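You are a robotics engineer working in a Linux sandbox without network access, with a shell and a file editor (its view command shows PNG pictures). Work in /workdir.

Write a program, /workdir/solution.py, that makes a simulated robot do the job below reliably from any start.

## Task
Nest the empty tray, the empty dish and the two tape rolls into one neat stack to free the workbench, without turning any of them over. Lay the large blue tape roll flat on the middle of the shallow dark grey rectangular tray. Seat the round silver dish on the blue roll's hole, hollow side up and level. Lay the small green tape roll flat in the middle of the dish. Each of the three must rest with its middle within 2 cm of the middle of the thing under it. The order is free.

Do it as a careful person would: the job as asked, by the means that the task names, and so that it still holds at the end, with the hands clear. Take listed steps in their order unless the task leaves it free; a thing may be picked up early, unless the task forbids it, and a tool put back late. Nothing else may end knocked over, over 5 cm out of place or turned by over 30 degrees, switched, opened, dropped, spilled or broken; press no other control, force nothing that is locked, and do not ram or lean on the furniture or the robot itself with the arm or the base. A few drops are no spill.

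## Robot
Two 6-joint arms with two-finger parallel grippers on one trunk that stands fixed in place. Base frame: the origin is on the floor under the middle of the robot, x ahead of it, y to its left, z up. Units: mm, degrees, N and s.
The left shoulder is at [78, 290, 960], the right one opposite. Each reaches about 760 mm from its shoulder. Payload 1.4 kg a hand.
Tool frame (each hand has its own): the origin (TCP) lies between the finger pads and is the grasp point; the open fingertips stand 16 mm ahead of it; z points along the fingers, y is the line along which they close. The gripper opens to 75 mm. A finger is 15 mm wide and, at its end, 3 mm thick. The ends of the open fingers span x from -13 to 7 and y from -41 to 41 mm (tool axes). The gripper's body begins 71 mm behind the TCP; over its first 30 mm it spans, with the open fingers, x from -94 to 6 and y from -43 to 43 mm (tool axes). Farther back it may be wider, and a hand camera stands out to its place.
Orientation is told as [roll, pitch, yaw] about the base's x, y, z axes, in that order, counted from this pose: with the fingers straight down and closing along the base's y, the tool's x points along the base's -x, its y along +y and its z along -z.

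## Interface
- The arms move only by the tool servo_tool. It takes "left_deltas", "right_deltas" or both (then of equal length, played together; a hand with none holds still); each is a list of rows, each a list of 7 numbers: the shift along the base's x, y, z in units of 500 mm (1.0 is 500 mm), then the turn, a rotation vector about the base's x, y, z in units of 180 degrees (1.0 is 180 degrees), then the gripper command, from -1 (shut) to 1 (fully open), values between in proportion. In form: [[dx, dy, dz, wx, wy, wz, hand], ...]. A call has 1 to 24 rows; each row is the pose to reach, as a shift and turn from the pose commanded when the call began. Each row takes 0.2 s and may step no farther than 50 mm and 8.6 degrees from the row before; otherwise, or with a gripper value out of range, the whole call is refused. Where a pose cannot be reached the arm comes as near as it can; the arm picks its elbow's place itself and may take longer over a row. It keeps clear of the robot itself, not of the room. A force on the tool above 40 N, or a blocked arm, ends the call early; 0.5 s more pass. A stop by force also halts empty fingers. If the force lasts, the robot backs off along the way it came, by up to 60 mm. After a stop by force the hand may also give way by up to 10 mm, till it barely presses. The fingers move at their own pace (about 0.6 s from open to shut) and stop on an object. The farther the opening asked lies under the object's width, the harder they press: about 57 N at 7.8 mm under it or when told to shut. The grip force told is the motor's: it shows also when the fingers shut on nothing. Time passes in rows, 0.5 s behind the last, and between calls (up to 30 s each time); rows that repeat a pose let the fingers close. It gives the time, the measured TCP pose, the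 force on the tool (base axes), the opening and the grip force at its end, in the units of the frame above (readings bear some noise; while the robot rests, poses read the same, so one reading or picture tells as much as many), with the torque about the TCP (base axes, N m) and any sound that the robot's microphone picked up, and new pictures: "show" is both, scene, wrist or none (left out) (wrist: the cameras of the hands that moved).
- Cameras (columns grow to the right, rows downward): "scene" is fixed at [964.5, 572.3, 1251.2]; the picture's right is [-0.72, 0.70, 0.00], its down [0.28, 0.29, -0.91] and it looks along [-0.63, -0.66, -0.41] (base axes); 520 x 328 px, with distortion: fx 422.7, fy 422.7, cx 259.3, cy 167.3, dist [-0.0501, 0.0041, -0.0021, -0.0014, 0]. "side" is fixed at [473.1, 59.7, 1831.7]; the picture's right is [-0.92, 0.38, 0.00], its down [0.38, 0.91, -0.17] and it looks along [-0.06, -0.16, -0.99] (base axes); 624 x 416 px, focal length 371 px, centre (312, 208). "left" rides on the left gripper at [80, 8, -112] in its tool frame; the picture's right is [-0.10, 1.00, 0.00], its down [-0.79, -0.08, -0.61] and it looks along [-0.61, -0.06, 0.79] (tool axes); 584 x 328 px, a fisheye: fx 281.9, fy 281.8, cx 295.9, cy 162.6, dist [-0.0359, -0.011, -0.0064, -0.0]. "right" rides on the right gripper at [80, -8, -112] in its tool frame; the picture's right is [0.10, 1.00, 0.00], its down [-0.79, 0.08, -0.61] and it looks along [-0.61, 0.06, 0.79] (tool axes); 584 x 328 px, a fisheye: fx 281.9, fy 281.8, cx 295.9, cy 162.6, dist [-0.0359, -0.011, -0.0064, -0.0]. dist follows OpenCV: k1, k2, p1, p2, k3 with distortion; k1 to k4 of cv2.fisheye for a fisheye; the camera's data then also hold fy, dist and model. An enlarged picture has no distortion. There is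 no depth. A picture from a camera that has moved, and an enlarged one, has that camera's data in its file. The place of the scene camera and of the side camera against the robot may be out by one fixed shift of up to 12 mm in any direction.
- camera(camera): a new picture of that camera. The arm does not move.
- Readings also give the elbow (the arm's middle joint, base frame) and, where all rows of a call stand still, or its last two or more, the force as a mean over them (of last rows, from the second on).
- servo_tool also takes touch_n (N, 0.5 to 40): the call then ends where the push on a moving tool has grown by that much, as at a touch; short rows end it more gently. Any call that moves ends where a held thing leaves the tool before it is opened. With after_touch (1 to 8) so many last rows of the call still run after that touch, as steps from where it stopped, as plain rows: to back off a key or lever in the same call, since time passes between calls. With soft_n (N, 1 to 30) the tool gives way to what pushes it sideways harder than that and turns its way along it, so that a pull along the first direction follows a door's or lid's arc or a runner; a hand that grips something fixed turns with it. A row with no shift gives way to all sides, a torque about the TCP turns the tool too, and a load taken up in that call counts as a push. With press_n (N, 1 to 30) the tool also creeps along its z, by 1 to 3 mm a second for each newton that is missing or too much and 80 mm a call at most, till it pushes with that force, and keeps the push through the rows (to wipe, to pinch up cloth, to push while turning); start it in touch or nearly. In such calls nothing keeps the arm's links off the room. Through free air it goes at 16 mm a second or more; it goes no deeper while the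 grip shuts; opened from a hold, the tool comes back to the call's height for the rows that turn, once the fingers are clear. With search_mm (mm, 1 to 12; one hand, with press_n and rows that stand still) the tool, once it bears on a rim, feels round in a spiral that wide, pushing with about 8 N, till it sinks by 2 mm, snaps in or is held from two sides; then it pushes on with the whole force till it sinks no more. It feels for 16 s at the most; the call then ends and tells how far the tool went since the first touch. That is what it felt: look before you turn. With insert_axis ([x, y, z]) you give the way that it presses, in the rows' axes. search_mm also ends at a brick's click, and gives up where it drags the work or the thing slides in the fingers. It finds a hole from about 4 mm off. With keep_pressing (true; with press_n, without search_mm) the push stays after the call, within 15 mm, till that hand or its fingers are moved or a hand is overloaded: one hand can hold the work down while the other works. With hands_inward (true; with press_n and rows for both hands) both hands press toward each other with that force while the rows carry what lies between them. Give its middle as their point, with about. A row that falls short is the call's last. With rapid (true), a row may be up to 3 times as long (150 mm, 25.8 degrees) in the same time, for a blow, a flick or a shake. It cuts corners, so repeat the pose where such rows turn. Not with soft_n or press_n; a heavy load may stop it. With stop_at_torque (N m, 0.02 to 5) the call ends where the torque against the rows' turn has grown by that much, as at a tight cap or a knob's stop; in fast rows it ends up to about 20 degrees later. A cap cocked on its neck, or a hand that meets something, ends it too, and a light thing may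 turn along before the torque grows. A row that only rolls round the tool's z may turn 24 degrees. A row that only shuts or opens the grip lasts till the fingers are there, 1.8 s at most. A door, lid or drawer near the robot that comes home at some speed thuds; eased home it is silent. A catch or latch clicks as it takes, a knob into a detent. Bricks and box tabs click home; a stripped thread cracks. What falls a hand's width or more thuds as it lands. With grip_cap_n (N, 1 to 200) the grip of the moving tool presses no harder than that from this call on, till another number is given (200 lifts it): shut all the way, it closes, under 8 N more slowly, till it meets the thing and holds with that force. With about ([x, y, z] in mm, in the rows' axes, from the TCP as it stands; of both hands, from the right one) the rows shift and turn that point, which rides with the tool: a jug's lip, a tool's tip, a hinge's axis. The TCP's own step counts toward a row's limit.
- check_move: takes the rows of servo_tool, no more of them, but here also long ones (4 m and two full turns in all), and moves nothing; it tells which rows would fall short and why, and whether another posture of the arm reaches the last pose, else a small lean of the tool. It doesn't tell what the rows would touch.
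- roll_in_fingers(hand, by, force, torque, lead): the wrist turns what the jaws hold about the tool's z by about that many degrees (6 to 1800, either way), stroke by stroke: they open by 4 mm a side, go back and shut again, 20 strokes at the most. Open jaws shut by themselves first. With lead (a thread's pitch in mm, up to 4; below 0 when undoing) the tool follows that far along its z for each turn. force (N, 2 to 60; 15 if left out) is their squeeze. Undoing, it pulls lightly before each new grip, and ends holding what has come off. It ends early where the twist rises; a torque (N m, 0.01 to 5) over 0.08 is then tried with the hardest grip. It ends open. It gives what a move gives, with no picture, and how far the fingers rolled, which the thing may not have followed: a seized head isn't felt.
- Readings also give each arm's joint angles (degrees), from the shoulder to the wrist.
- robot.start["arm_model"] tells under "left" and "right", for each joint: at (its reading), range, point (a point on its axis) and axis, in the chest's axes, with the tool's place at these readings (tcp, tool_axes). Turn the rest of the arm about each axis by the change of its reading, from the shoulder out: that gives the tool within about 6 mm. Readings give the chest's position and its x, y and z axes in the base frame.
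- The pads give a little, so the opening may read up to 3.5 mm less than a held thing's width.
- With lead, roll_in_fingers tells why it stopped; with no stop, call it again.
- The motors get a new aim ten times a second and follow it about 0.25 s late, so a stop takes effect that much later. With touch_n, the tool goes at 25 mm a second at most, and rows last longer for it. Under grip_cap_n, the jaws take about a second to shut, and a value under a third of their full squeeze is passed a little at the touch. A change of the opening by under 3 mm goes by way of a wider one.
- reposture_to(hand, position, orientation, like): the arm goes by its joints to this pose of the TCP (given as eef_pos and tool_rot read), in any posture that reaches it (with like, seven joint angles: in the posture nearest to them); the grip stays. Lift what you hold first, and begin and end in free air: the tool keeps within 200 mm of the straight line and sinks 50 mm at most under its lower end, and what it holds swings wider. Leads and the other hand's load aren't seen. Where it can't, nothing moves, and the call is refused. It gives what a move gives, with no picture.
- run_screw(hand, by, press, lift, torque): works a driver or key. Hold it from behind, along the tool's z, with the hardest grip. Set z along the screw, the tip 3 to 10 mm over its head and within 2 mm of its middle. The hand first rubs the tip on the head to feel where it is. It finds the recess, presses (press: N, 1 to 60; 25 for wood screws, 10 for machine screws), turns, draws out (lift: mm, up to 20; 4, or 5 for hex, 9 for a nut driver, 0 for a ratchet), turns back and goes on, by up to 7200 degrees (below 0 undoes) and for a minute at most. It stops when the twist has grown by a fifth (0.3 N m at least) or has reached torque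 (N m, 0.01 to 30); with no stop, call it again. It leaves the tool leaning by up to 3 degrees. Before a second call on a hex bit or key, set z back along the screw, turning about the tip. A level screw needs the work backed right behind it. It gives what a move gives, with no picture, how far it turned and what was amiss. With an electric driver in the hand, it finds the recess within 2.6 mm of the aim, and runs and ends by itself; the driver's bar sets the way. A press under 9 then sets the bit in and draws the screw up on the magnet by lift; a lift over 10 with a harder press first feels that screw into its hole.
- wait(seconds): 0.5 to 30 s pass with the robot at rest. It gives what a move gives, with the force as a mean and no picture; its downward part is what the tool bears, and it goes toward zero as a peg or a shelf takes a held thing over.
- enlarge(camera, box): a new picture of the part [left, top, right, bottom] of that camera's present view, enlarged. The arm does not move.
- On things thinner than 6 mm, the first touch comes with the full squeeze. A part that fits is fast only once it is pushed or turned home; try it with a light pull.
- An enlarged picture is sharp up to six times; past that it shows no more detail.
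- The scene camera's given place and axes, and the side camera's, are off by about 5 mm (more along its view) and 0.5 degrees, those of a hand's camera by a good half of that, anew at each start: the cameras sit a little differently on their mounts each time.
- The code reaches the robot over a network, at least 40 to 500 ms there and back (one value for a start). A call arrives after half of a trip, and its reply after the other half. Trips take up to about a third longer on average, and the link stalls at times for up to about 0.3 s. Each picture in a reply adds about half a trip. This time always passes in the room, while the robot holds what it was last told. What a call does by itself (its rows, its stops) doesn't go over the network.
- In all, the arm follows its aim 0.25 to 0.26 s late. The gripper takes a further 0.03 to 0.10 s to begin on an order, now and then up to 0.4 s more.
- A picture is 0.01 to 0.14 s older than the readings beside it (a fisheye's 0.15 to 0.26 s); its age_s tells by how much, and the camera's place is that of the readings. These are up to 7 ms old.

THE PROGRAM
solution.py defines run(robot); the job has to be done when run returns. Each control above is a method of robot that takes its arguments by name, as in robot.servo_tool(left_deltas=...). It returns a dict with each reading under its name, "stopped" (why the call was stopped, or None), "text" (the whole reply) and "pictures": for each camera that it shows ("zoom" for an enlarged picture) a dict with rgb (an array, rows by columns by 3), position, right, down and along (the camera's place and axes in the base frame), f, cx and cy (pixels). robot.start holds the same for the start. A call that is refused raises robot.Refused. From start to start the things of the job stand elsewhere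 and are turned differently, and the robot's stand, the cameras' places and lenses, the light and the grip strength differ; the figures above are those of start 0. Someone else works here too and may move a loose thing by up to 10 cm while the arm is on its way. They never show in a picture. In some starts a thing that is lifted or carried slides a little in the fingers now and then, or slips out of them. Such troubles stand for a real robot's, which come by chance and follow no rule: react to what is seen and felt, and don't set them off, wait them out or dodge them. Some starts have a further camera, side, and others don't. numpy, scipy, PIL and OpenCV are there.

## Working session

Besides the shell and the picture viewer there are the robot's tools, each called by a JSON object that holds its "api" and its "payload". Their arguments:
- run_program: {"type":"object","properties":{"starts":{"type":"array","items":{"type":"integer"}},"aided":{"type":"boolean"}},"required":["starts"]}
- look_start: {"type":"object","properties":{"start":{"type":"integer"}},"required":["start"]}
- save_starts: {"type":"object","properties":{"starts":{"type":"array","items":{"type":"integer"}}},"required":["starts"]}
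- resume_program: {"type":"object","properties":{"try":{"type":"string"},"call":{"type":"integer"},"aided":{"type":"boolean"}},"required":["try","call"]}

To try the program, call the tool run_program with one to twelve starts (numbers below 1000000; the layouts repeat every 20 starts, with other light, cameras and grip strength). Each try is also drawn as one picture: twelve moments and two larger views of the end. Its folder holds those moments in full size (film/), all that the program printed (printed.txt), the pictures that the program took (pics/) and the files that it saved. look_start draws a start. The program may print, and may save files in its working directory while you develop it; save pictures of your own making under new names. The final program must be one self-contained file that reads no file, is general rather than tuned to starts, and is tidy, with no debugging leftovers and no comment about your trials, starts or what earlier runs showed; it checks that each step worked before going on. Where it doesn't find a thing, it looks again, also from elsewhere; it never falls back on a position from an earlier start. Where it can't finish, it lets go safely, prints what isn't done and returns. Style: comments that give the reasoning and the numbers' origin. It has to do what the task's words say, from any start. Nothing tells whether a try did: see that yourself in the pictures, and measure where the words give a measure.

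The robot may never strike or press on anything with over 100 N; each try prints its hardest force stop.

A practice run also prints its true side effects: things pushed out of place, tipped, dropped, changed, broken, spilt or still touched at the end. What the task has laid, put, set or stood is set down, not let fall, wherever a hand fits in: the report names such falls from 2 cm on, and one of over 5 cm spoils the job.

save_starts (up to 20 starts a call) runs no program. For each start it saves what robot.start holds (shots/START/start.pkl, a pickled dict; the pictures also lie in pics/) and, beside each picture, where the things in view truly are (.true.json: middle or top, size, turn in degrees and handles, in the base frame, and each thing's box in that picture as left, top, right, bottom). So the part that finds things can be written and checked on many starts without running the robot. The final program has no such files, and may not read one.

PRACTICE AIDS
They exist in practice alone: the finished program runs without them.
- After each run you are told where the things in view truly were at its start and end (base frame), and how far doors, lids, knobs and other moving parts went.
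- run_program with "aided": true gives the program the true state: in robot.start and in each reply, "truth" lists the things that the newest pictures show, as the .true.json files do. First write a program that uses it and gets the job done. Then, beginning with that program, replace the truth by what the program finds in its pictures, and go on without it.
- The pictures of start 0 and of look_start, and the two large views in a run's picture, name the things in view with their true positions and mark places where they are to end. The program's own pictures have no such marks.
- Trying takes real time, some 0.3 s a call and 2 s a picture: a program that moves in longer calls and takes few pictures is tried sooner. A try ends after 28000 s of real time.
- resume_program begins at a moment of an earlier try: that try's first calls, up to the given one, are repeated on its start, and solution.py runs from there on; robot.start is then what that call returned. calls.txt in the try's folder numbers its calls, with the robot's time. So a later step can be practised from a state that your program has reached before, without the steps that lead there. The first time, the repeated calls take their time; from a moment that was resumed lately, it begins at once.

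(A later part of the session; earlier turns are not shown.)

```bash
                self.lay(thing, pose, self.where[thing].p[2])
            else:
                self.where[thing] = without_spin(pose)
        return fits

    def judge(self, thing):
        """Decides from its measured pose whether a thing lies level, and on what."""
        pose = self.where[thing]
        self.flat.discard(thing)
        below = [t for t in self.pile(thing) if t is not thing and self.where[t].p[2] < pose.p[2] + 5]
        if thing is TRAY or not below and pose.tilt < 10:
            self.lay(thing, pose, BENCH)
            return
        self.where[thing] = without_spin(pose)
        # A roll caught on the tray's rim leans by 7 degrees and its middle is 6 mm too high.
        for z in [self.where[t].p[2] + t.seat for t in below if t in self.flat] + [BENCH]:
            if pose.tilt < 4.5 and abs(pose.p[2] - z) < 4.5:
                self.lay(thing, pose, z)
                return

    def seat(self, thing):
        """Where the middle of thing's foot belongs."""
        return self.where[UNDER[thing]].p + UNDER[thing].seat * UP

    def seated(self, thing):
        """20 mm off the middle are allowed; 4 of them are kept for the measurement."""
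        if not {thing, UNDER[thing]} <= self.flat:
            return False
        off = self.where[thing].p - self.seat(thing)
        return norm(off[:2]) < 16 and abs(off[2]) < 1

    def inspect(self, arm, thing):
        """Measures the pile that thing is part of with the empty hand."""
        point = self.where[thing].p
        out = arm.outward(point)
        tilt = np.interp(norm((point - arm.base)[:2]), (450, 700), (5, 35))
        R = turn(np.degrees(np.arctan2(out[1], out[0])) * UP) @ turn([0, -tilt, 0]) @ DOWN
        pile = self.pile(thing)
        self.travel(arm, self.vantage(arm, Pose(point + 40 * UP, R), pile, 75), 75)
        fits = self.look(arm, thing, FRESH)
        for t in sorted(fits, key=lambda t: (t is not TRAY, fits[t].pose.p[2])):
            self.where[t] = fits[t].pose
            self.judge(t)
        if thing not in fits:
            self.lose(thing)
            raise Setback(f"the {thing.name} is not where it was")

    # ---- choosing poses

    def gap(self, points, but):
        return min((t.gap(*(pose.inv() @ points).T).min() for t, pose in self.where.items()
                    if t is not but), default=100)

    def pose_cost(self, arm, thing, at, tool, opening):
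        """How awkward it is to hold thing, lying at at, with this tool pose; inf if it can't be."""
        strain = max(arm.strain(tool), arm.strain(drawn_out(tool, 28)))
        if strain > 1:
            return np.inf
        points = tool @ HAND.points(opening)
        gap = self.gap(points, thing)
        # Tall things may stand behind the work, so the hand's body keeps to the near side.
        behind = (tool @ HAND.body)[:, 0].max() - at.p[0] - 60
        if gap < 0 or points[:, 2].min() < BENCH + 1 or behind > 60:
            return np.inf
        return 2 * strain ** 2 + 3 * strain ** 8 + 3 * ramp(gap, 12, 0) ** 2 + 2 * ramp(behind, 0, 60) ** 2

    def best_heading(self, arm, thing, at, hold, opening, near=None):
        """(cost, heading) of the best way round to have thing at at, held with the grasp hold."""
        options = []
        for heading in range(-176, 180, 8):
            cost = self.pose_cost(arm, thing, at, spun(at, heading) @ hold, opening)
            options.append((cost + 0.3 * (abs(heading - (near or 0)) / 120) ** 2, heading))
        return min(options)

    def plan(self, thing, start, goal, arms):
        """The best arm and grasp to take thing from start to goal, or None."""
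        grip, plans = thing.grip, []
        sides = (-1, 1) if grip.radius else (1,)
        opening = grip.opening if len(self.pile(thing)) == 1 else grip.release
        for arm, side, tilt in itertools.product(arms, sides, (*range(-30, 31, 10), *range(34, 55, 4))):
            hold = grasp(thing, side, tilt)
            cost, heading = self.best_heading(arm, thing, start, hold, opening)
            if cost < np.inf:
                cost += self.best_heading(arm, thing, goal, hold, grip.release, heading)[0]
            if cost < np.inf:  # the camera looks down best with the hand nearly upright
                plans.append(Plan(cost + ((tilt - 10) / 30) ** 2, arm, hold, heading))
        return min(plans, key=lambda p: p.cost, default=None)

    def free_spots(self, thing, near):
        """Places on the bench, in the strip where the things lie, with room round them."""
        xs = [pose.p[0] for pose in self.where.values()]
        spots = [np.array([x, y, BENCH]) for x in np.arange(min(xs) + 40, max(xs) + 1, 25)
                 for y in range(-250, 251, 25)]
        spots = [s for s in spots if all(
            t is thing or t.outside(*(pose.inv() @ s)[:2]) > thing.radius + 25
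            for t, pose in self.where.items())]
        return [Pose(s) for s in sorted(spots, key=lambda s: norm((s - near)[:2]))]

    def lift_needed(self, arm, tool, opening, margin):
        """How much higher the hand and its load must be to pass margin over everything."""
        points = HAND.points(opening)
        if arm.held:
            load = arm.held.corners()[::3]
            points = np.r_[points, arm.grip @ load, arm.grip @ (load * [0.4, 0.4, 1])]
        points = tool @ points
        floor = np.full(len(points), BENCH + 8)  # leads lie on the bench
        for thing, pose in self.where.items():
            over = thing.outside(*(pose.inv() @ np.c_[points[:, :2], floor]).T[:2]) < 20
            floor[over] = np.maximum(floor[over], (pose @ thing.corners())[:, 2].max())
        return (floor + margin - points[:, 2]).max()

    def vantage(self, arm, tool, things, opening):
        """A clear pose near tool, turned the same way, from which the camera sees the things."""
        view = arm.masked_view(Pose(), opening)
        if arm.held:
            view.hide(arm.grip @ arm.held.corners())
        room = ramp(cv2.distanceTransform(view.free.astype(np.uint8), cv2.DIST_L2, 3), 0, 25)
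        eye = tool @ arm.mount.p + 60 * UP
        outlines = [self.where[t] @ np.concatenate([e[0] for e in t.edges(self.where[t].inv() @ eye)])
                    for t in things]
        out = arm.outward(tool.p)
        options = []
        for back, aside in itertools.product(range(-20, 141, 20), range(-80, 81, 20)):
            low = tool.moved(aside * np.cross(UP, out) - back * out)
            least = self.lift_needed(arm, low, opening, 16 if arm.held else 30)
            for more in (0,) if arm.held else (0, 20, 45):  # a load is kept low
                pose = low.moved((max(least, 0) + more) * UP)
                share = np.mean([np.sqrt(sample(room, view.project(pose.inv() @ o)[None])).mean()
                                 for o in outlines])
                options.append((share - norm(pose.p - tool.p) / 500
                                - 5 * max(0, arm.strain(pose) - 0.92), pose))
        return max(options, key=lambda o: o[0])[1]

    # ---- acting

    def travel(self, arm, goal, opening):
        """Takes the hand to goal over everything on the way, with the other arm out of it."""
        for other in self.arms:
            if other is not arm:
                self.park(other)
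        arm.parked = False
        self.fly(arm, goal, opening)
        arm.settle(arm.within_reach(goal), 6)

    def fly(self, arm, goal, opening):
        if not arm.held:
            arm.opening = opening
        path = [arm.tool] + [arm.within_reach(pose) for pose in between(arm.tool, goal, 25)]
        margin = 16 if arm.held else 35
        need = [pose.p[2] + self.lift_needed(arm, pose, opening, margin) for pose in path]
        raised = [pose.moved(max(0, max(need[max(i - 1, 0):i + 2]) - pose.p[2]) * UP)
                  for i, pose in enumerate(path)]
        arm.follow(raised + [goal], 30 if arm.held else 45)

    def park(self, arm):
        """Beside its own shoulder, clear of the other arm and of the bench."""
        if not arm.parked:
            sign = np.sign(arm.base[1])
            self.fly(arm, Pose(arm.base + [190, sign * 130, 20], turn(sign * 20 * UP) @ DOWN), 75)
            arm.parked = True

    def pick(self, thing, plan):
        arm, grip, planned = plan.arm, thing.grip, self.where[thing].p
        opening = grip.opening if len(self.pile(thing)) == 1 else grip.release

        def target():
            return spun(self.where[thing], plan.heading) @ plan.grasp

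        def look(doubt, within):
            before = self.where[thing].p
            if thing not in self.look(arm, thing, doubt):
                self.lose(thing)
                raise Setback(f"the {thing.name} is not where it was")
            if norm(self.where[thing].p - before) > within:
                raise Setback(f"the {thing.name} lies elsewhere than planned")

        self.travel(arm, self.vantage(arm, target(), self.pile(thing), opening), opening)
        look(FRESH, 25)
        # The readings' error changes on the way down, so the aim is checked with the fingertips
        # just over the thing and again round it.
        for by in (grip.depth + 10, 0):
            for _ in range(3):
                arm.move(drawn_out(target(), by), 2, 15 if by else 10)
                look(CLOSE, 12)
                if norm(arm.tool.p - drawn_out(target(), by).p) < 3.5:
                    break
        arm.set_opening(0)
        arm.held, arm.grip = thing, arm.tool.inv() @ spun(self.where.pop(thing), plan.heading)
        self.flat.discard(thing)
        self.check_width(arm)
        arm.move(arm.within_reach(arm.tool.moved(24 * UP)), 4, 10)
        self.look_at_load(arm, arm.view())

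    def check_width(self, arm):
        """The pads give by up to 3.5 mm, and a flat finger bridges a hollow wall by as much."""
        if not -6 < arm.width - arm.held.grip.width < 9:
            raise Setback(f"the fingers do not hold the {arm.held.name}")

    def placing_pose(self, arm, plan, heading, point):
        """The tool pose that has the load level with its foot at point, as it sits in the
        fingers now. At the end of the reach the load leans a little instead."""
        R = turn(heading * UP) @ plan.grasp.R
        R = turn(swing(R @ arm.grip.R[:, 2], UP)) @ R
        options = []
        for lean in range(6):
            leaned = turn(lean * np.cross(arm.outward(point), UP)) @ R
            tool = Pose(point - leaned @ arm.grip.p, leaned)
            options.append((max(arm.strain(arm.as_read(tool)), 0.95), lean, tool))
        return min(options)[2]

    def place(self, thing, plan):
        arm, under = plan.arm, UNDER[thing]
        hover = under.height - under.seat + 8
        for _ in range(4):
            cost, heading = self.best_heading(arm, thing, Pose(self.seat(thing)), plan.grasp,
                                              thing.grip.release, plan.heading)
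            if cost == np.inf:
                raise Setback(f"this grip does not reach the {under.name}")

            def target(height):
                return self.placing_pose(arm, plan, heading, self.seat(thing) + height * UP)

            def look(doubt, within):
                before = self.seat(thing)
                seen = under in self.look(arm, under, doubt)
                return seen, norm(self.seat(thing) - before) < within

            def miss():
                return arm.tool @ arm.grip.p - self.seat(thing)

            self.travel(arm, self.vantage(arm, target(0), [under], arm.width), arm.width)
            seen, still = look(FRESH, 25)
            if not seen:
                for t in self.pile(under):
                    self.lose(t)
                raise Setback(f"the {under.name} is not where it was")
            for _ in range(4):
                if not (seen and still):
                    break
                arm.move(target(hover))
                seen, still = look(CLOSE, 12)
                if norm(miss()[:2]) < (2 if under is TRAY else 3.5):
                    break
            if not (seen and still):
                continue
            # Sent 3 mm too far, the soft arm presses with under 2 N.
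            arm.follow([target(-3)], 6, free=False)
            look(CLOSE, 12)
            if miss()[2] < 3.5:
                self.let_go(arm)
                return
            arm.move(arm.within_reach(arm.tool.moved(hover * UP)), 4, 10)
        raise Setback(f"the {thing.name} would not go down on the {under.name}")

    def let_go(self, arm):
        thing = arm.held
        self.where[thing] = without_spin(arm.tool @ arm.grip)
        arm.held = None
        arm.set_opening(thing.grip.release)
        arm.follow([drawn_out(arm.tool, thing.grip.depth + 16)], 8)

    def set_down(self, arm, plan, spots):
        """Puts the load on the bench, at the first of these spots that the grip reaches."""
        thing = arm.held
        for spot in spots:
            cost, heading = self.best_heading(arm, thing, spot, plan.grasp, thing.grip.release, plan.heading)
            if cost < np.inf:
                self.travel(arm, self.placing_pose(arm, plan, heading, spot.p + 25 * UP), arm.width)
                break
        # The bench is not measured here, so the hand sinks until its reading stops following.
        for _ in range(14):
            before = arm.reading.p[2]
            arm.send(between(arm.aim, arm.aim.moved(-8 * UP), 5))
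            if before - arm.reading.p[2] < 1.5 and arm.reading.p[2] + arm.trim[2] - arm.aim.p[2] > 14:
                break
        arm.follow([arm.tool], free=False)
        self.let_go(arm)
        self.judge(thing)

    def shift(self, thing, plan, spot=None):
        """Takes thing to its seat, or to spot on the bench. The hand ends empty in any case."""
        arm = plan.arm
        try:
            self.pick(thing, plan)
            if spot:
                self.set_down(arm, plan, [spot])
            else:
                self.place(thing, plan)
        except Setback:
            self.recover(arm, plan)
            raise
        self.inspect(arm, thing)

    def recover(self, arm, plan):
        """Sets down what the hand still holds, or notes where it was lost, and rises."""
        if arm.held:
            thing = arm.held
            try:
                self.check_width(arm)
                self.look_at_load(arm, arm.view())
                self.set_down(arm, plan, self.free_spots(thing, arm.tool @ arm.grip.p))
            except Setback:
                if arm.held:
                    self.let_go(arm)
                self.lose(thing)
        else:
            arm.follow([drawn_out(arm.tool, 30)], 10)

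    def step(self, thing):
        """Brings thing nearer to being seated."""
        goal = Pose(self.seat(thing))
        later = STACK[STACK.index(thing) + 1:]
        cover = [t for t in later if self.overlap(t, UNDER[thing]) or self.overlap(t, thing)
                 and self.where[t].p[2] > self.where[thing].p[2]]
        if cover:
            thing = max(cover, key=lambda t: self.where[t].p[2])
        elif plan := self.plan(thing, self.where[thing], goal, self.arms):
            self.shift(thing, plan)
            return
        # It is in the way, or no one grip reaches both ends: it goes where both arms reach.
        options = []
        for spot in self.free_spots(thing, np.array([500, 0, BENCH]))[:18:3]:
            first = self.plan(thing, self.where[thing], spot, self.arms)
            second = first if cover else self.plan(thing, spot, goal, self.arms)
            if first and second:
                options.append((first.cost + second.cost, first, spot))
        if not options:
            raise Setback(f"no grip takes the {thing.name} where it has to go")
        self.shift(thing, *min(options, key=lambda o: o[0])[1:])

    def undone(self):
        return [thing for thing in UNDER if not self.seated(thing)]

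    def run(self):
        self.scan([self.robot.start["pictures"][name] for name in self.fixed])
        for _ in range(16):
            try:
                self.find_missing()
                if not self.undone():
                    break
                self.step(self.undone()[0])
            except Setback as setback:
                print(f"Looking again: {setback}")
        for arm in self.arms:
            self.park(arm)
        for thing in self.undone():
            print(f"Not done: the {thing.name} is not seated on the {UNDER[thing].name}.")
        if not self.undone():
            print("The stack is complete.")


def run(robot):
    Job(robot).run()
'''
open('main.py','w').write(s)
E
cat > hook.py <<'E'
# development wrapper: diagnostics around main.py
import sys, time, traceback
import numpy as np, cv2
import main as M
from rec import Rec
N={M.TRAY:'antistatic tray',M.BLUE:'masking tape',M.DISH:'screw dish',M.GREEN:'insulating tape'}
def f(v): return '['+' '.join('%.1f'%x for x in np.ravel(v))+']'
def run(robot):
    R=Rec(robot); out=open('diag.txt','w')
    def P(*a): print(len(R.log)-1,*a,file=out,flush=True)
    def truth(t):
        for x in R.log[-1][2].get('truth',[]):
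            if x['name']==N[t]: return 'T%s z%d t%s'%(f(x['centre'][:2]),x['foot_top_z'][0],x.get('tilt'))
        return ''
    def draw(arm,items):
        v=M.View(arm.picture,arm.tool@arm.mount); im=arm.picture['rgb'][:,:,::-1].copy()
        for t,p in items:
            for e in t.edges(p.inv()@v.camera.p):
                for u in v.project(p@e[0]): cv2.circle(im,tuple((u*8).round().astype(int)),6,(0,0,255),-1,cv2.LINE_AA,3)
        cv2.imwrite('o%03d.png'%(len(R.log)-1),im)
    def wrap(cls,name,after=None,before=None):
        g=getattr(cls,name); g=getattr(g,'orig',g)
        def w(s,*a,**k):
            if before: before(s,*a,**k)
            r=g(s,*a,**k)
            if after: after(s,r,*a,**k)
            return r
        w.orig=g; setattr(cls,name,w)
    def look(s,fits,arm,target,doubt):
        P(' look',arm.side[0],'F' if doubt is M.FRESH else 'C','err',f(arm.error),'|',' | '.join('%s %s t%.1f s%.2f v%.2f %s'%(t.name[:4],f(x.pose.p),x.pose.tilt,x.support,x.seen,truth(t)) for t,x in fits.items()),
          ('| HELD %s t%.1f %s'%(f(arm.tool@arm.grip.p),(arm.tool@arm.grip).tilt,truth(arm.held))) if arm.held else '')
        draw(arm,[(t,x.pose) for t,x in fits.items()]+([(arm.held,arm.tool@arm.grip)] if arm.held else []))
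    wrap(M.Job,'look',look)
    def load(s,r,arm,view):
        x=arm.masked_view(arm.tool,arm.width).fit(arm.held,arm.tool@arm.grip,(1,)*6)
        P('  load',f(arm.grip.p),f(arm.grip.R[:,2]*57.3),'w',arm.width,'s%.2f v%.2f'%(x.support,x.seen) if x else ''); draw(arm,[(arm.held,arm.tool@arm.grip)])
    wrap(M.Job,'look_at_load',load)
    wrap(M.Arm,'view',lambda s,r:draw(s,[]))
    wrap(M.Job,'scan',lambda s,r,*a:P('scan',{t.name[:4]:f(p.p) for t,p in s.where.items()}))
    wrap(M.Job,'survey',lambda s,r,*a:P('survey',a,{t.name[:4]:f(p.p)+'t%.0f'%p.tilt for t,p in s.where.items()}))
    wrap(M.Job,'shift',before=lambda s,t,p,spot=None:P('SHIFT',t.name,p.arm.side,'cost %.1f'%p.cost,'lean',f(M.angles(p.grasp.R)),'at',f(p.grasp.p),'head',p.heading,spot and f(spot.p)))
    wrap(M.Job,'let_go',before=lambda s,arm:P(' let go',f(M.angles(arm.tool.R)),'strain %.2f'%arm.strain(arm.reading),'trim',f(arm.trim[:3]),'F',R.log[-1][2].get(arm.side+'_wrist_force')))
    def sb(s,*a): Exception.__init__(s,*a); P('SETBACK',*a)
    M.Setback.__init__=sb
    t0=time.process_time()
    try: M.run(R)
    except Exception: traceback.print_exc(file=out); raise
    finally: P('cpu %.0f'%(time.process_time()-t0)); R.save()
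E
cat > ov.py <<'E'
import cv2,numpy as np,sys,glob
sel=set(map(int,sys.argv[2:])); ims=[]
for f in sorted(glob.glob(sys.argv[1]+'/o[0-9]*.png')):
    i=int(f[-7:-4])
    if sel and i not in sel: continue
    o=cv2.imread(f); o=o if sel and len(sel)<=6 else cv2.resize(o,(365,205),interpolation=cv2.INTER_AREA); cv2.putText(o,str(i),(2,14),0,0.5,(0,255,255),1); ims.append(o)
n=min(len(ims),3) if sel and len(sel)<=6 else 5
while len(ims)%n: ims.append(ims[0]*0)
cv2.imwrite('/workdir/dev/a.png',np.vstack([np.hstack(ims[r:r+n]) for r in range(0,len(ims),n)]))
E
cat > wrapper.py <<'E'
import sys; sys.path.insert(0,'/workdir/dev')
from hook import run
E
cp wrapper.py ../solution.py
cat > t6.py <<'E'
import pickle,time,sys
from main import *
from hook import f
class Rb: pass
for i in map(int,sys.argv[1:]):
    r=Rb(); r.start=pickle.load(open(f'../shots/{i}/start.pkl','rb')); j=Job(r); j.scan([r.start['pictures'][n] for n in j.fixed]); t0=time.time(); line=''
    for th in UNDER:
        p=j.plan(th,j.where[th],Pose(j.seat(th)),j.arms)
        line+=' | %s %s'%(th.name[:2],p and '%s c%.1f %s h%d>%d'%(p.arm.side[0],p.cost,angles(p.grasp.R)[:2].round(),p.heading,j.best_heading(p.arm,th,Pose(j.seat(th)),p.grasp,th.grip.release,p.heading)[1]))
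        j.lay(th,Pose(j.seat(th)),j.seat(th)[2])
    print(i,line,round(time.time()-t0))
E
python3 t6.py $(seq 0 9) > x1 & python3 t6.py $(seq 10 19) > x2; wait; cat x1 x2
```

```text
0  | bl r c2.2 [  0. -46.] h0>64 | di l c0.7 [-31.  -9.] h16>40 | gr l c1.6 [  0. -42.] h0>-24 1
1  | bl r c0.5 [  0. -30.] h0>40 | di l c0.7 [-31.  -9.] h16>24 | gr r c0.8 [  0. -34.] h0>24 1
2  | bl r c1.5 [  0. -42.] h0>40 | di l c0.7 [-31.  -9.] h24>24 | gr l c1.0 [  0. -34.] h-16>-16 1
3  | bl r c1.0 [  0. -34.] h0>64 | di r c0.7 [31. -9.] h-16>-24 | gr r c1.2 [  0. -38.] h-8>24 1
4  | bl r c2.0 [  0. -42.] h0>32 | di l c1.8 [-33. -30.] h8>32 | gr r c2.3 [  0. -46.] h0>24 1
5  | bl r c0.6 [  0. -30.] h40>32 | di l c0.7 [-31.  -9.] h16>16 | gr l c0.4 [  0. -20.] h0>0 1
6  | bl r c2.0 [  0. -46.] h0>8 | di l c0.7 [-31.  -9.] h16>24 | gr l c1.4 [  0. -42.] h-32>-32 1
7  | bl r c1.1 [  0. -34.] h0>64 | di l c0.7 [-31.  -9.] h16>24 | gr l c1.0 [  0. -34.] h0>-24 1
8  | bl r c0.5 [  0. -30.] h24>64 | di l c0.7 [-31.  -9.] h16>24 | gr r c0.4 [  0. -20.] h0>8 1
9  | bl r c0.8 [  0. -34.] h16>72 | di l c0.7 [-31.  -9.] h16>24 | gr r c0.9 [  0. -34.] h-32>16 1
10  | bl r c3.5 [  0. -50.] h32>48 | di l c0.7 [-31.  -9.] h24>56 | gr l c2.2 [  0. -46.] h0>-24 1
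11  | bl r c0.6 [  0. -30.] h8>0 | di l c0.7 [-31.  -9.] h16>24 | gr r c1.0 [  0. -34.] h0>24 1
12  | bl None | di l c1.5 [-32. -27.] h0>40 | gr None 1
13  | bl r c1.7 [  0. -46.] h0>56 | di l c0.7 [-31.  -9.] h16>32 | gr l c1.3 [  0. -38.] h0>-24 1
14  | bl r c1.2 [  0. -38.] h0>72 | di l c0.7 [-31.  -9.] h16>24 | gr l c1.2 [  0. -38.] h0>-24 1
15  | bl r c0.1 [  0. -10.] h48>112 | di r c0.7 [31. -9.] h-16>-24 | gr r c0.3 [  0. -20.] h0>0 1
16  | bl r c1.3 [  0. -38.] h40>48 | di l c0.7 [-31.  -9.] h32>32 | gr l c0.6 [  0. -30.] h-16>-16 1
17  | bl r c2.9 [  0. -50.] h0>32 | di l c0.7 [-31.  -9.] h16>56 | gr l c2.4 [  0. -46.] h0>-24 1
18  | bl r c1.0 [  0. -38.] h0>8 | di l c0.7 [-31.  -9.] h16>24 | gr l c1.0 [  0. -34.] h0>-24 1
19  | bl l c1.8 [  0. -46.] h-24>24 | di l c0.7 [-31.  -9.] h16>32 | gr l c1.4 [  0. -42.] h0>-24 1
```

```bash
cd /workdir && wc -l dev/main.py && sed -n 1,520p dev/main.py
```

```text
1108 dev/main.py
"""Nests a tray, a blue tape roll, a dish and a green tape roll into one stack.

The arms' readings are several degrees off, and the blue roll has only 4 mm to spare in the
tray. So the fixed cameras only tell where to go; every grip and every set-down is aimed with
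the hand's camera, by fitting the things' known outlines to the picture. After each step the
stack is measured, and the lowest layer that is not right is done next (or again).
Units: mm and degrees, in the base frame.
"""
import itertools
from dataclasses import dataclass

import cv2
import numpy as np
from scipy.spatial.transform import Rotation

BENCH = 780.0  # height of the bench top; the close looks make up for 2 cm either way
UP = np.array([0.0, 0.0, 1.0])
DOWN = np.diag([-1.0, 1.0, -1.0])  # the tool's axes at roll = pitch = yaw = 0


# ---------------------------------------------------------------- geometry

def turn(vector):
    return Rotation.from_rotvec(vector, degrees=True).as_matrix()


def turn_of(matrix):
    return Rotation.from_matrix(matrix).as_rotvec(degrees=True)


def norm(v):
    return np.linalg.norm(v, axis=-1)


def unit(v):
    return v / np.maximum(norm(v), 1e-9)[..., None]


def ramp(x, zero, one):
    return np.clip((x - zero) / (one - zero), 0, 1)


def box(xs, ys, zs):
    return np.array(list(itertools.product(xs, ys, zs)), float)


def swing(a, b):
    """The shortest turn (as a vector) that takes direction a to direction b."""
    axis = np.cross(a, b)
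    return unit(axis) * np.degrees(np.arctan2(norm(axis), a @ b))


class Pose:
    """A frame: origin p, axes in the columns of R. A thing's origin is the middle of its foot."""

    def __init__(self, p=(0, 0, 0), R=np.eye(3)):
        self.p, self.R = np.array(p, float), np.array(R, float)

    def __matmul__(self, other):
        if isinstance(other, Pose):
            return Pose(self @ other.p, self.R @ other.R)
        return np.asarray(other) @ self.R.T + self.p

    def inv(self):
        return Pose(-self.p @ self.R, self.R.T)

    def moved(self, shift=(0, 0, 0), by=(0, 0, 0)):
        return Pose(self.p + shift, turn(by) @ self.R)

    @property
    def tilt(self):
        return norm(swing(self.R[:, 2], UP))


# ---------------------------------------------------------------- the things and the hand
# The sizes were measured in enlarged pictures. In a thing's own frame:
#   edges(eye)  lists the edges seen from eye as (points, tangents, outward directions, kind).
#               A "colour" or "foot" edge has the thing's colour on its inner side only, a
#               "plain" one is any step in shade;
#   outside     is the distance from the outline seen from above, negative inside;
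#   gap         is the distance of points from the thing's walls.

@dataclass
class Grip:
    """Where the fingers take a round thing."""
    radius: float  # from the thing's axis to the point between the fingers, at its top
    lean: float  # of the gripped wall
    depth: float  # of the fingertips under the top, which leaves them 4 to 6 mm off the floor
    width: float  # of what is gripped
    opening: float  # on the way in
    release: float  # on the way out, where there is less room


class Round:
    yaws = (0,)
    _angles = np.radians(np.arange(0, 360, 5))
    out = np.c_[np.cos(_angles), np.sin(_angles), 0 * _angles]

    def circle(self, radius, z, kind, where=slice(None), sign=1):
        out = self.out[where]
        return radius * out + z * UP, np.cross(UP, out), sign * out, kind

    def outside(self, x, y):
        return np.hypot(x, y) - self.radius

    def corners(self):
        return np.r_[self.radius * self.out + self.height * UP, self.foot * self.out]


class Roll(Round):
    def __init__(self, name, colour, radius, core, height, grip):
        self.name, self.colour, self.grip = name, colour, grip
        self.radius = self.foot = radius
        self.core = core  # outer radius of the cardboard core, which is 3 mm thick
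        self.height = self.seat = height  # seat: the height at which it bears the next thing

    def edges(self, eye):
        near = self.out @ eye > self.radius
        found = [self.circle(self.radius, 0, "foot", near),
                 self.circle(self.radius, self.height, "plain", near)]
        if eye[2] - self.height > 0.1 * norm(eye):  # else the top is seen edge on
            found += [self.circle(self.radius, self.height, "colour", ~near),
                      self.circle(self.core, self.height, "colour", sign=-1)]
        if near.sum() > 12:  # the two upright lines where the wall turns away
            aside = np.degrees(np.arccos(self.radius / norm(eye[:2])))
            for angle in (-aside, aside):
                out = turn(angle * UP) @ unit(eye * [1, 1, 0])
                points = self.radius * out + np.linspace(2, self.height - 2, 8)[:, None] * UP
                found.append((points, 0 * points + UP, 0 * points + out, "colour"))
        return found

    def gap(self, x, y, z):
        r = np.hypot(x, y)
        return np.maximum(np.maximum(r - self.radius, self.core - 3 - r), z - self.height)


class Dish(Round):
    name, colour = "dish", "silver"
    radius, foot, height, seat, core = 62.0, 47.5, 26.0, 6.0, 0.0
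    grip = Grip(radius=61, lean=31, depth=17, width=2, opening=22, release=20)

    def edges(self, eye):
        floor = self.foot * self.out + self.seat * UP
        at_rim = floor + (eye - floor) * (self.height - self.seat) / max(eye[2] - self.seat, 1)
        below = self.out @ eye - self.foot > np.tan(np.radians(self.grip.lean + 12)) * eye[2]
        return [self.circle(self.radius, self.height, "plain"),
                self.circle(self.foot, self.seat, "plain", norm(at_rim[:, :2]) < self.radius - 5),
                self.circle(self.foot - 1, 0.3, "plain", below & (eye[2] < 0.45 * norm(eye)))]

    def gap(self, x, y, z):
        lean = np.radians(self.grip.lean)
        across = (np.hypot(x, y) - self.grip.radius) * np.cos(lean) - (z - self.height) * np.sin(lean)
        return np.maximum(abs(across) - 1, z - self.height)


class Tray:
    name, colour = "tray", "dark"
    half = np.array([63.6, 75.6])
    radius, height, seat, core = 99.0, 16.0, 3.0, 0.0
    yaws = range(0, 180, 6)

    def edges(self, eye):
        found = []
        for axis, sign in itertools.product((0, 1), (-1, 1)):
            out, along = sign * np.eye(3)[axis], np.eye(3)[1 - axis]
            z = 1.0 if out @ eye > self.half[axis] else self.height - 0.5  # the edges are rounded
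            steps = np.linspace(-1, 1, 28)[:, None] * (self.half[1 - axis] - 8)
            points = out * self.half[axis] + steps * along + z * UP
            found.append((points, 0 * points + along, 0 * points + out, "colour"))
        return found

    def outside(self, x, y):
        return np.maximum(abs(x) - self.half[0], abs(y) - self.half[1])

    def corners(self):
        return box(*np.outer(self.half, (-1, 1)), (0, self.height))

    def gap(self, x, y, z):
        return np.maximum(abs(self.outside(x, y) + 1.5) - 2, z - self.height)


TRAY, DISH = Tray(), Dish()
# The blue roll is wider than the jaws and is taken by its wall; the green one fits between them.
BLUE = Roll("blue roll", "blue", 56.0, 41.0, 25.0,
            Grip(radius=47, lean=0, depth=20, width=18, opening=40, release=28))
GREEN = Roll("green roll", "green", 31.0, 20.4, 19.0,
             Grip(radius=0, lean=0, depth=15, width=62, opening=75, release=72))
STACK = (TRAY, BLUE, DISH, GREEN)
UNDER = dict(zip(STACK[1:], STACK))


class Hand:
    """The gripper's shape in the tool frame, measured in the hand cameras' pictures."""
    colour = "dark"
    # Per fully open finger: inner edge, outer edge at the tip, outer edge farther up, end.
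    _lines = np.array([
        [-14.8, -39.8, 14.0, -46.3, -41.6, -20.6], [4.4, -42.3, 13.1, 4.4, -44.5, 0.9],
        [5.6, -46.1, -12.4, 6.2, -56.3, -38.4], [3.4, -39.4, 19.2, 3.4, -40.2, 19.2],
        [-13.6, 38.2, 12.7, -44.0, 39.9, -20.7], [2.2, 43.1, 13.2, 1.9, 45.6, 1.2],
        [1.3, 49.7, -11.4, 1.4, 60.6, -37.4], [3.3, 39.0, 19.3, 3.3, 39.8, 19.3]]).reshape(8, 2, 3)
    # A finger is a wedge: 10 mm wide and 3 mm thick at its end, wider towards -x farther up.
    face = np.array([(x, 0, z) for z in (16, 12, 8, 4, 0, -5, -12, -20, -30, -42)
                     for x in np.linspace(5, -5 - 0.8 * (16 - z), 4)])
    back = face + np.interp(face[:, 2], (-42, -12, 0, 16), (24, 11, 7, 3.5))[:, None] * [0, 1, 0]
    body = np.r_[box((6, -44, -94), (-60, 0, 60), (-62,)), box((-15, -110), (-50, 50), (-140,))]
    camera = box((64, 80, 96), (-24, 0, 24), (-96, -112, -128))

    def edges(self, eye):
        found = []
        for i, (a, b) in enumerate(self._lines):
            points = np.linspace(a, b, 6 if i % 4 == 3 else 12)
            out = ((0, -a[1], 0), (0, a[1], 0), (0, a[1], 0), UP)[i % 4]
            found.append((points, 0 * points + unit(b - a), 0 * points + np.sign(out), "colour"))
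        return found

    def fingers(self, opening):
        one = np.r_[self.face, self.back] + [0, opening / 2, 0]
        return one, one * [1, -1, 1]

    def points(self, opening):
        return np.concatenate([*self.fingers(opening), self.body, self.camera])


HAND = Hand()


# ---------------------------------------------------------------- seeing

@dataclass
class Fit:
    pose: Pose
    support: float  # share of the visible outline that lies on an edge in the picture
    seen: float  # share of the outline that is visible
    spread: np.ndarray  # covariance of the pose (shift, turn)

    @property
    def merit(self):
        return self.support * min(1.0, 0.5 + self.seen)


def sample(image, uv):
    uv = uv.astype(np.float32)
    return cv2.remap(image, uv[..., 0], uv[..., 1], cv2.INTER_LINEAR)


class View:
    """One picture and the camera that took it."""

    def __init__(self, picture, camera=None):
        self.picture = picture
        axes = np.array([picture[k] for k in ("right", "down", "along")]).T
        self.camera = camera or Pose(picture["position"], axes)
        self.sunk = set()  # things whose foot is hidden by the rim of what they lie in
        self.fisheye = picture.get("model") == "fisheye"
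        rgb = cv2.GaussianBlur(np.asarray(picture["rgb"], np.float32), (0, 0), 0.7) + 4
        self.free = np.zeros(rgb.shape[:2], np.float32)  # 1 where the picture may show a thing
        self.free[2:-2, 2:-2] = 1
        if self.fisheye:  # its picture is a disc with black corners
            v, u = np.indices(self.free.shape)
            self.free[np.hypot(u - picture["cx"], v - picture["cy"]) > 0.48 * rgb.shape[1]] = 0
        # Colours are taken relative to the bench's wood, which cancels light and colour cast.
        self.rgb = rgb / self.wood(rgb)
        r, g, b = np.log(self.rgb).transpose(2, 0, 1)
        # b - r is 0 for wood, 0.2 to 0.3 for anything grey and about 0.9 for the blue tape.
        blue = ramp(b - r, 0.4, 0.6) * ramp(b - g, 0.2, 0.35)
        green = ramp(g - (r + b) / 2, 0.08, 0.2)
        plain = (1 - blue) * (1 - green)
        grey, light = ramp(b - r, 0.06, 0.18), self.rgb[..., 1]
        self.colours = {
            "blue": blue, "green": green,
            "dark": plain * np.maximum(grey * ramp(light, 0.95, 0.75), ramp(light, 0.5, 0.35)),
            "silver": plain * grey * ramp(light, 0.2, 0.4)}

    def wood(self, rgb):
        """The commonest bright colour on the bench in front of the robot."""
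        grid = np.mgrid[330:750:6, -450:450:6, BENCH:BENCH + 1][..., 0].transpose(1, 2, 0)
        uv = self.project(grid)
        pixels = sample(rgb, uv)[sample(self.free, uv) > 0.99]
        if len(pixels) < 50:
            pixels = rgb.reshape(-1, 3)
        return np.median(pixels[pixels[:, 0] >= 0.7 * np.percentile(pixels[:, 0], 90)], axis=0)

    def project(self, points):
        pic = self.picture
        local = (points - self.camera.p) @ self.camera.R
        x, y = (local[..., i] / np.maximum(local[..., 2], 1e-3) for i in (0, 1))
        k, r2 = pic.get("dist"), x * x + y * y + 1e-12
        if self.fisheye:
            a = np.minimum(np.arctan(np.sqrt(r2)), 1.3)
            scale = a * (1 + sum(c * a ** (2 * i + 2) for i, c in enumerate(k))) / np.sqrt(r2)
            x, y = x * scale, y * scale
        elif k is not None:
            r2 = np.minimum(r2, 2.0)  # the polynomial folds back far outside the picture
            scale = 1 + k[0] * r2 + k[1] * r2 ** 2 + k[4] * r2 ** 3
            x, y = (x * scale + 2 * k[2] * x * y + k[3] * (r2 + 2 * x * x),
                    y * scale + 2 * k[3] * x * y + k[2] * (r2 + 2 * y * y))
        uv = np.stack([pic["cx"] + pic["f"] * x, pic["cy"] + pic.get("fy", pic["f"]) * y], -1)
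        return np.clip(uv, -5000, 5000)

    def hide(self, corners, margin=3):
        """Leaves out of later searches what lies behind the convex body with these corners."""
        if len(corners) < 20:  # a fisheye bends the lines between corners
            corners = (corners[:, None] + corners[None]).reshape(-1, 3) / 2
        hull = cv2.convexHull(self.project(corners).round().astype(np.int32))
        cv2.fillConvexPoly(self.free, hull, 0)
        cv2.polylines(self.free, [hull], True, 0, 2 * margin)

    def candidates(self, thing, guess, within, count=3):
        """Likely poses within so many mm of guess, in its plane.

        The picture is redrawn as seen from above, at the height of the thing's top. There the
        top has its true shape, and a template scores colour inside, other colour round it and
        edges along it.
        """
        cell = 3.0 if within > 60 else 2.0
        n = int((thing.radius + 12) / cell)
        m = n + int(within / cell)
        x, y = np.meshgrid(*[np.arange(-m, m + 1) * cell] * 2)
        top, foot = (self.project(guess @ np.dstack([x, y, 0 * x + z])) for z in (thing.height, 0))
        free = (sample(self.free, top) > 0.99).astype(np.float32)
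        colour = sample(self.colours[thing.colour], top) * free
        # A side wall shows beside the top, but not at the same place at both heights.
        beside = np.minimum(colour, sample(self.colours[thing.colour], foot))
        flat = cv2.GaussianBlur(sample(self.rgb, top), (0, 0), 0.7)
        dy, dx = np.gradient(flat, axis=(0, 1))
        edge = ((dx + 1j * dy) ** 2).sum(-1)  # squared, so that either sign of a step counts
        edge *= cv2.erode(free, np.ones((3, 3))) / (abs(edge) + 0.004)

        def match(image, kernel):
            return cv2.filter2D(image.astype(np.float32), -1, kernel.astype(np.float32))

        small = (slice(m - n, m + n + 1),) * 2
        scores = []
        for yaw in thing.yaws:
            at = (x[small] + 1j * y[small]) * np.exp(-1j * np.radians(yaw))
            d = thing.outside(at.real, at.imag)
            ny, nx = np.gradient(d, cell)
            inner, outer, rim = (k / k.sum() for k in (
                (d < -1) & (abs(at) >= thing.core), (d > 2) & (d < 12) | (abs(at) < thing.core - 3),
                abs(d) < cell))
            normal = rim * (nx + 1j * ny) ** 2
            scores.append(match(colour, inner) / np.maximum(match(free, inner), 0.5)
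                          - 0.7 * match(beside, outer) / np.maximum(match(free, outer), 0.1)
                          + (match(edge.real, normal.real) + match(edge.imag, normal.imag))
                          / np.maximum(match(free, rim), 0.5))
        scores = np.array(scores) * (np.hypot(x, y) <= within)
        least = max(0.45, 0.7 * scores.max())
        for _ in range(count):
            k, i, j = np.unravel_index(scores.argmax(), scores.shape)
            if scores[k, i, j] < least:
                return
            yield guess @ Pose([x[i, j], y[i, j], 0], turn(thing.yaws[k] * UP))
            scores[:, np.hypot(x - x[i, j], y - y[i, j]) < 4 * cell + within / 20] = 0

    def outline(self, thing, pose, reach):
        """For each visible outline point: the strength of the picture's edges along its normal."""
        edges = [e for e in thing.edges(pose.inv() @ self.camera.p)
                 if e[3] != "foot" or thing not in self.sunk]
        points, along, out = (np.concatenate([e[i] for e in edges]) for i in range(3))
        coloured = np.concatenate([np.full(len(e[0]), e[3] != "plain") for e in edges])
        uv = self.project(pose @ points)
        tangent = unit(self.project(pose @ (points + along)) - uv)
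        normal = tangent[:, ::-1] * [1, -1]
        normal *= np.sign(((self.project(pose @ (points + out)) - uv) * normal).sum(1))[:, None]
        steps = np.arange(-reach - 2, reach + 2.1, 0.5)
        line = uv[:, None] + steps[:, None] * normal[:, None]
        rgb, colour = (sum(sample(image, line + s * tangent[:, None]) for s in (-1, 0, 1)) / 3
                       for image in (self.rgb, self.colours[thing.colour]))
        free = sample(self.free, line) > 0.99
        step = norm(rgb[:, 5:-3] - rgb[:, 3:-5]) / (0.3 + rgb[:, 4:-4, 1])
        border = ramp(colour[:, :-8] - 0.6 * colour[:, 8:], 0.0, 0.7)
        gate = np.where(coloured[:, None], border, 1) * free[:, :-8] * free[:, 8:]
        # Only peaks count; a parabola through three samples places them between the samples.
        a, b, c = step[:, :-2], step[:, 1:-1], step[:, 2:]
        strength = (b > a) * (b >= c) * gate[:, 1:-1] * ramp(b, 0.015, 0.06) * np.sqrt(b)
        offset = steps[5:-5] + 0.25 * np.clip((c - a) / np.maximum(2 * b - a - c, 1e-6), -1, 1)
        seen = free[:, len(steps) // 2 - 4] & free[:, len(steps) // 2 + 4]
        return points[seen], normal[seen], strength[seen], offset[seen], seen.mean()

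    def fit(self, thing, guess, doubt):
        """Moves guess until the outline lies on the picture's edges.

        doubt tells how far guess may be off (x, y, z and the turns about them).
        """
        pose, prior = guess, np.diag(1 / np.square(doubt, dtype=float))
        px_per_mm = self.picture["f"] / norm(guess.p - self.camera.p)
        first = float(np.clip(7 * px_per_mm, 4, 12))
        for reach in np.geomspace(first, 2.5, 7):
            points, normal, strength, offset, seen = self.outline(thing, pose, round(2 * reach) / 2)
            if len(points) < 15:
                return None
            best = (strength * np.exp(-(offset / reach) ** 2)).argmax(1)
            rows = np.arange(len(points))
            miss, found = offset[rows, best], strength[rows, best] > 0.05
            uv = self.project(pose @ points)
            slope = np.array([((self.project(pose.moved(d[:3], d[3:]) @ points) - uv) * normal).sum(1)
                              for d in 0.1 * np.eye(6)]).T * 10
            back = np.r_[guess.p - pose.p, turn_of(guess.R @ pose.R.T)]
            change = np.zeros(6)
            for _ in range(4):
                # Neighbouring points err alike, so each counts as good to 1.5 px only.
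                weight = found / (1 + ((miss - slope @ change) / (0.4 * reach)) ** 2) ** 2 / 1.5 ** 2
                spread = np.linalg.inv(slope.T * weight @ slope + prior)
                change = spread @ (slope.T @ (weight * miss) + prior @ back)
            pose = pose.moved(change[:3], change[3:])
        on_edge = found & (abs(miss - slope @ change) < np.clip(0.8 * px_per_mm, 0.8, 1.5))
        return Fit(pose, on_edge.mean(), seen, spread)

    def find(self, thing, guess, within, doubt):
        fits = [self.fit(thing, pose, doubt) for pose in self.candidates(thing, guess, within)]
        return max((f for f in fits if f), key=lambda f: f.merit, default=None)


# ---------------------------------------------------------------- moving

def angles(R):
    """A tool's orientation as lean (two numbers) and heading. A load stays level while only
    the heading changes, and a heading never wraps within the wrist's range."""
    *_, z, w = Rotation.from_matrix(R @ DOWN).as_quat(canonical=True)
    heading = 2 * np.degrees(np.arctan2(z, w))
    return np.r_[turn_of(turn(-heading * UP) @ R @ DOWN)[:2], heading]


def between(a, b, step):
    """Tool poses from a (left out) to b, at most step mm and 7 degrees apart."""
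    first, last = angles(a.R), angles(b.R)
    count = int(max(norm(b.p - a.p) / step, norm(last - first) / 7)) + 1
    return [Pose(p, turn(w * UP) @ turn(w * [1, 1, 0]) @ DOWN)
            for p, w in zip(np.linspace(a.p, b.p, count + 1), np.linspace(first, last, count + 1))][1:]


class Setback(Exception):
    """A step did not work; the job looks again and goes on from what it finds."""


class Arm:
    """One arm. Its methods take true poses, as far as the last look has told the truth."""

    def __init__(self, robot, side):
        self.robot, self.side = robot, side
        start = robot.start
        self.base = np.array([*start["arm_model"][side]["point"][0][:2], 0]) + start["chest position"]
        self.note(start)
        self.aim = self.reading  # the commanded pose
        self.trim = np.zeros(6)  # from reading to aim: what the soft joints lag by
        self.error = np.zeros(6)  # from reading to truth
        self.opening = 75.0
        self.held = self.grip = None  # a thing and its pose in the tool frame
        self.parked = False
        self.picture = start["pictures"][side]
        self.mount = self.reading.inv() @ View(self.picture).camera
        self.mount_support = 0.5
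        self.calibrate()

    def note(self, reply):
        rpy = Rotation.from_euler("xyz", reply[self.side + "_tool_rot"], degrees=True)
        self.reading = Pose(reply[self.side + "_eef_pos"], rpy.as_matrix() @ DOWN)
        self.width = reply[self.side + "_width"]

    def calibrate(self):
        """The camera sits up to 7 mm off on its mount; the open fingers in its picture tell how."""
        if self.mount_support < 0.95 and self.width > 74.5:
            fit = View(self.picture, self.mount).fit(HAND, Pose(), (4, 4, 4, 0.3, 0.3, 0.3))
            if fit and fit.support > self.mount_support:
                self.mount, self.mount_support = fit.pose.inv() @ self.mount, fit.support

    @property
    def tool(self):
        return self.reading.moved(self.error[:3], self.error[3:])

    def as_read(self, pose):
        return pose.moved(-self.error[:3], -self.error[3:])

    def outward(self, point):
        return unit((point - self.base) * [1, 1, 0])

    def strain(self, pose):
        """0 for an easy pose, 1 at the end of the reach or of a joint's range.

        The link lengths are those of arm_model: shoulder 20 mm off the base axis, upper arm
        264, forearm 252 (cranked by 13.8 degrees), wrist 74, and the TCP 166 ahead and 44 aside.
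        """
        x, _, z = pose.R.T
        wrist = pose.p - 166.3 * z - 44 * x - self.base
        out = unit(wrist * [1, 1, 0])
        aside = np.array([-out[1], out[0], 0])
        pitch = np.arctan2(z @ out, -z[2])
        ahead, above = wrist @ out - 74 * np.sin(pitch) - 20, wrist[2] + 74 * np.cos(pitch)
        span = np.hypot(ahead, above)
        bend = np.arccos(np.clip((span ** 2 + 252.2 ** 2 - 264 ** 2) / (2 * 252.2 * span), -1, 1))
        wrist_pitch = 90 - 13.8 + np.degrees(np.arctan2(above, ahead) - bend - pitch)
        wrist_yaw = np.degrees(np.arcsin(np.clip(z @ aside, -1, 1)))
        wrist_roll = np.degrees(np.arccos(np.clip(-x @ (out * np.cos(pitch) + UP * np.sin(pitch)), -1, 1)))
        return max(0, (span - 450) / 63, (230 - ahead) / 90, (abs(wrist_pitch) - 65) / 20,
                   (abs(wrist_yaw) - 55) / 28, (wrist_roll - 85) / 29)

    def within_reach(self, pose):
        """The pose, drawn in towards the shoulder as far as need be: a row that falls short
        would end its call."""
        for back in range(0, 120, 2):
            near = pose.moved(-back * self.outward(pose.p))
            if self.strain(near) <= 1.02:
                return near
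        return pose

    def send(self, aims, show="none"):
        """Commands these poses, one a row."""
        while aims:
            part, aims = aims[:24], aims[24:]
            rows = [np.r_[(a.p - self.aim.p) / 500, turn_of(a.R @ self.aim.R.T) / 180,
                          self.opening / 37.5 - 1].tolist() for a in part]
            reply = self.robot.servo_tool(**{self.side + "_deltas": rows}, show=show)
            self.note(reply)
            self.aim = part[-1]
            short = "out of reach" in reply["text"]
            if reply["stopped"] or short:
                self.aim = self.reading.moved(self.trim[:3], self.trim[3:])
            if reply["stopped"]:
                raise Setback(reply["stopped"])
        return reply
```

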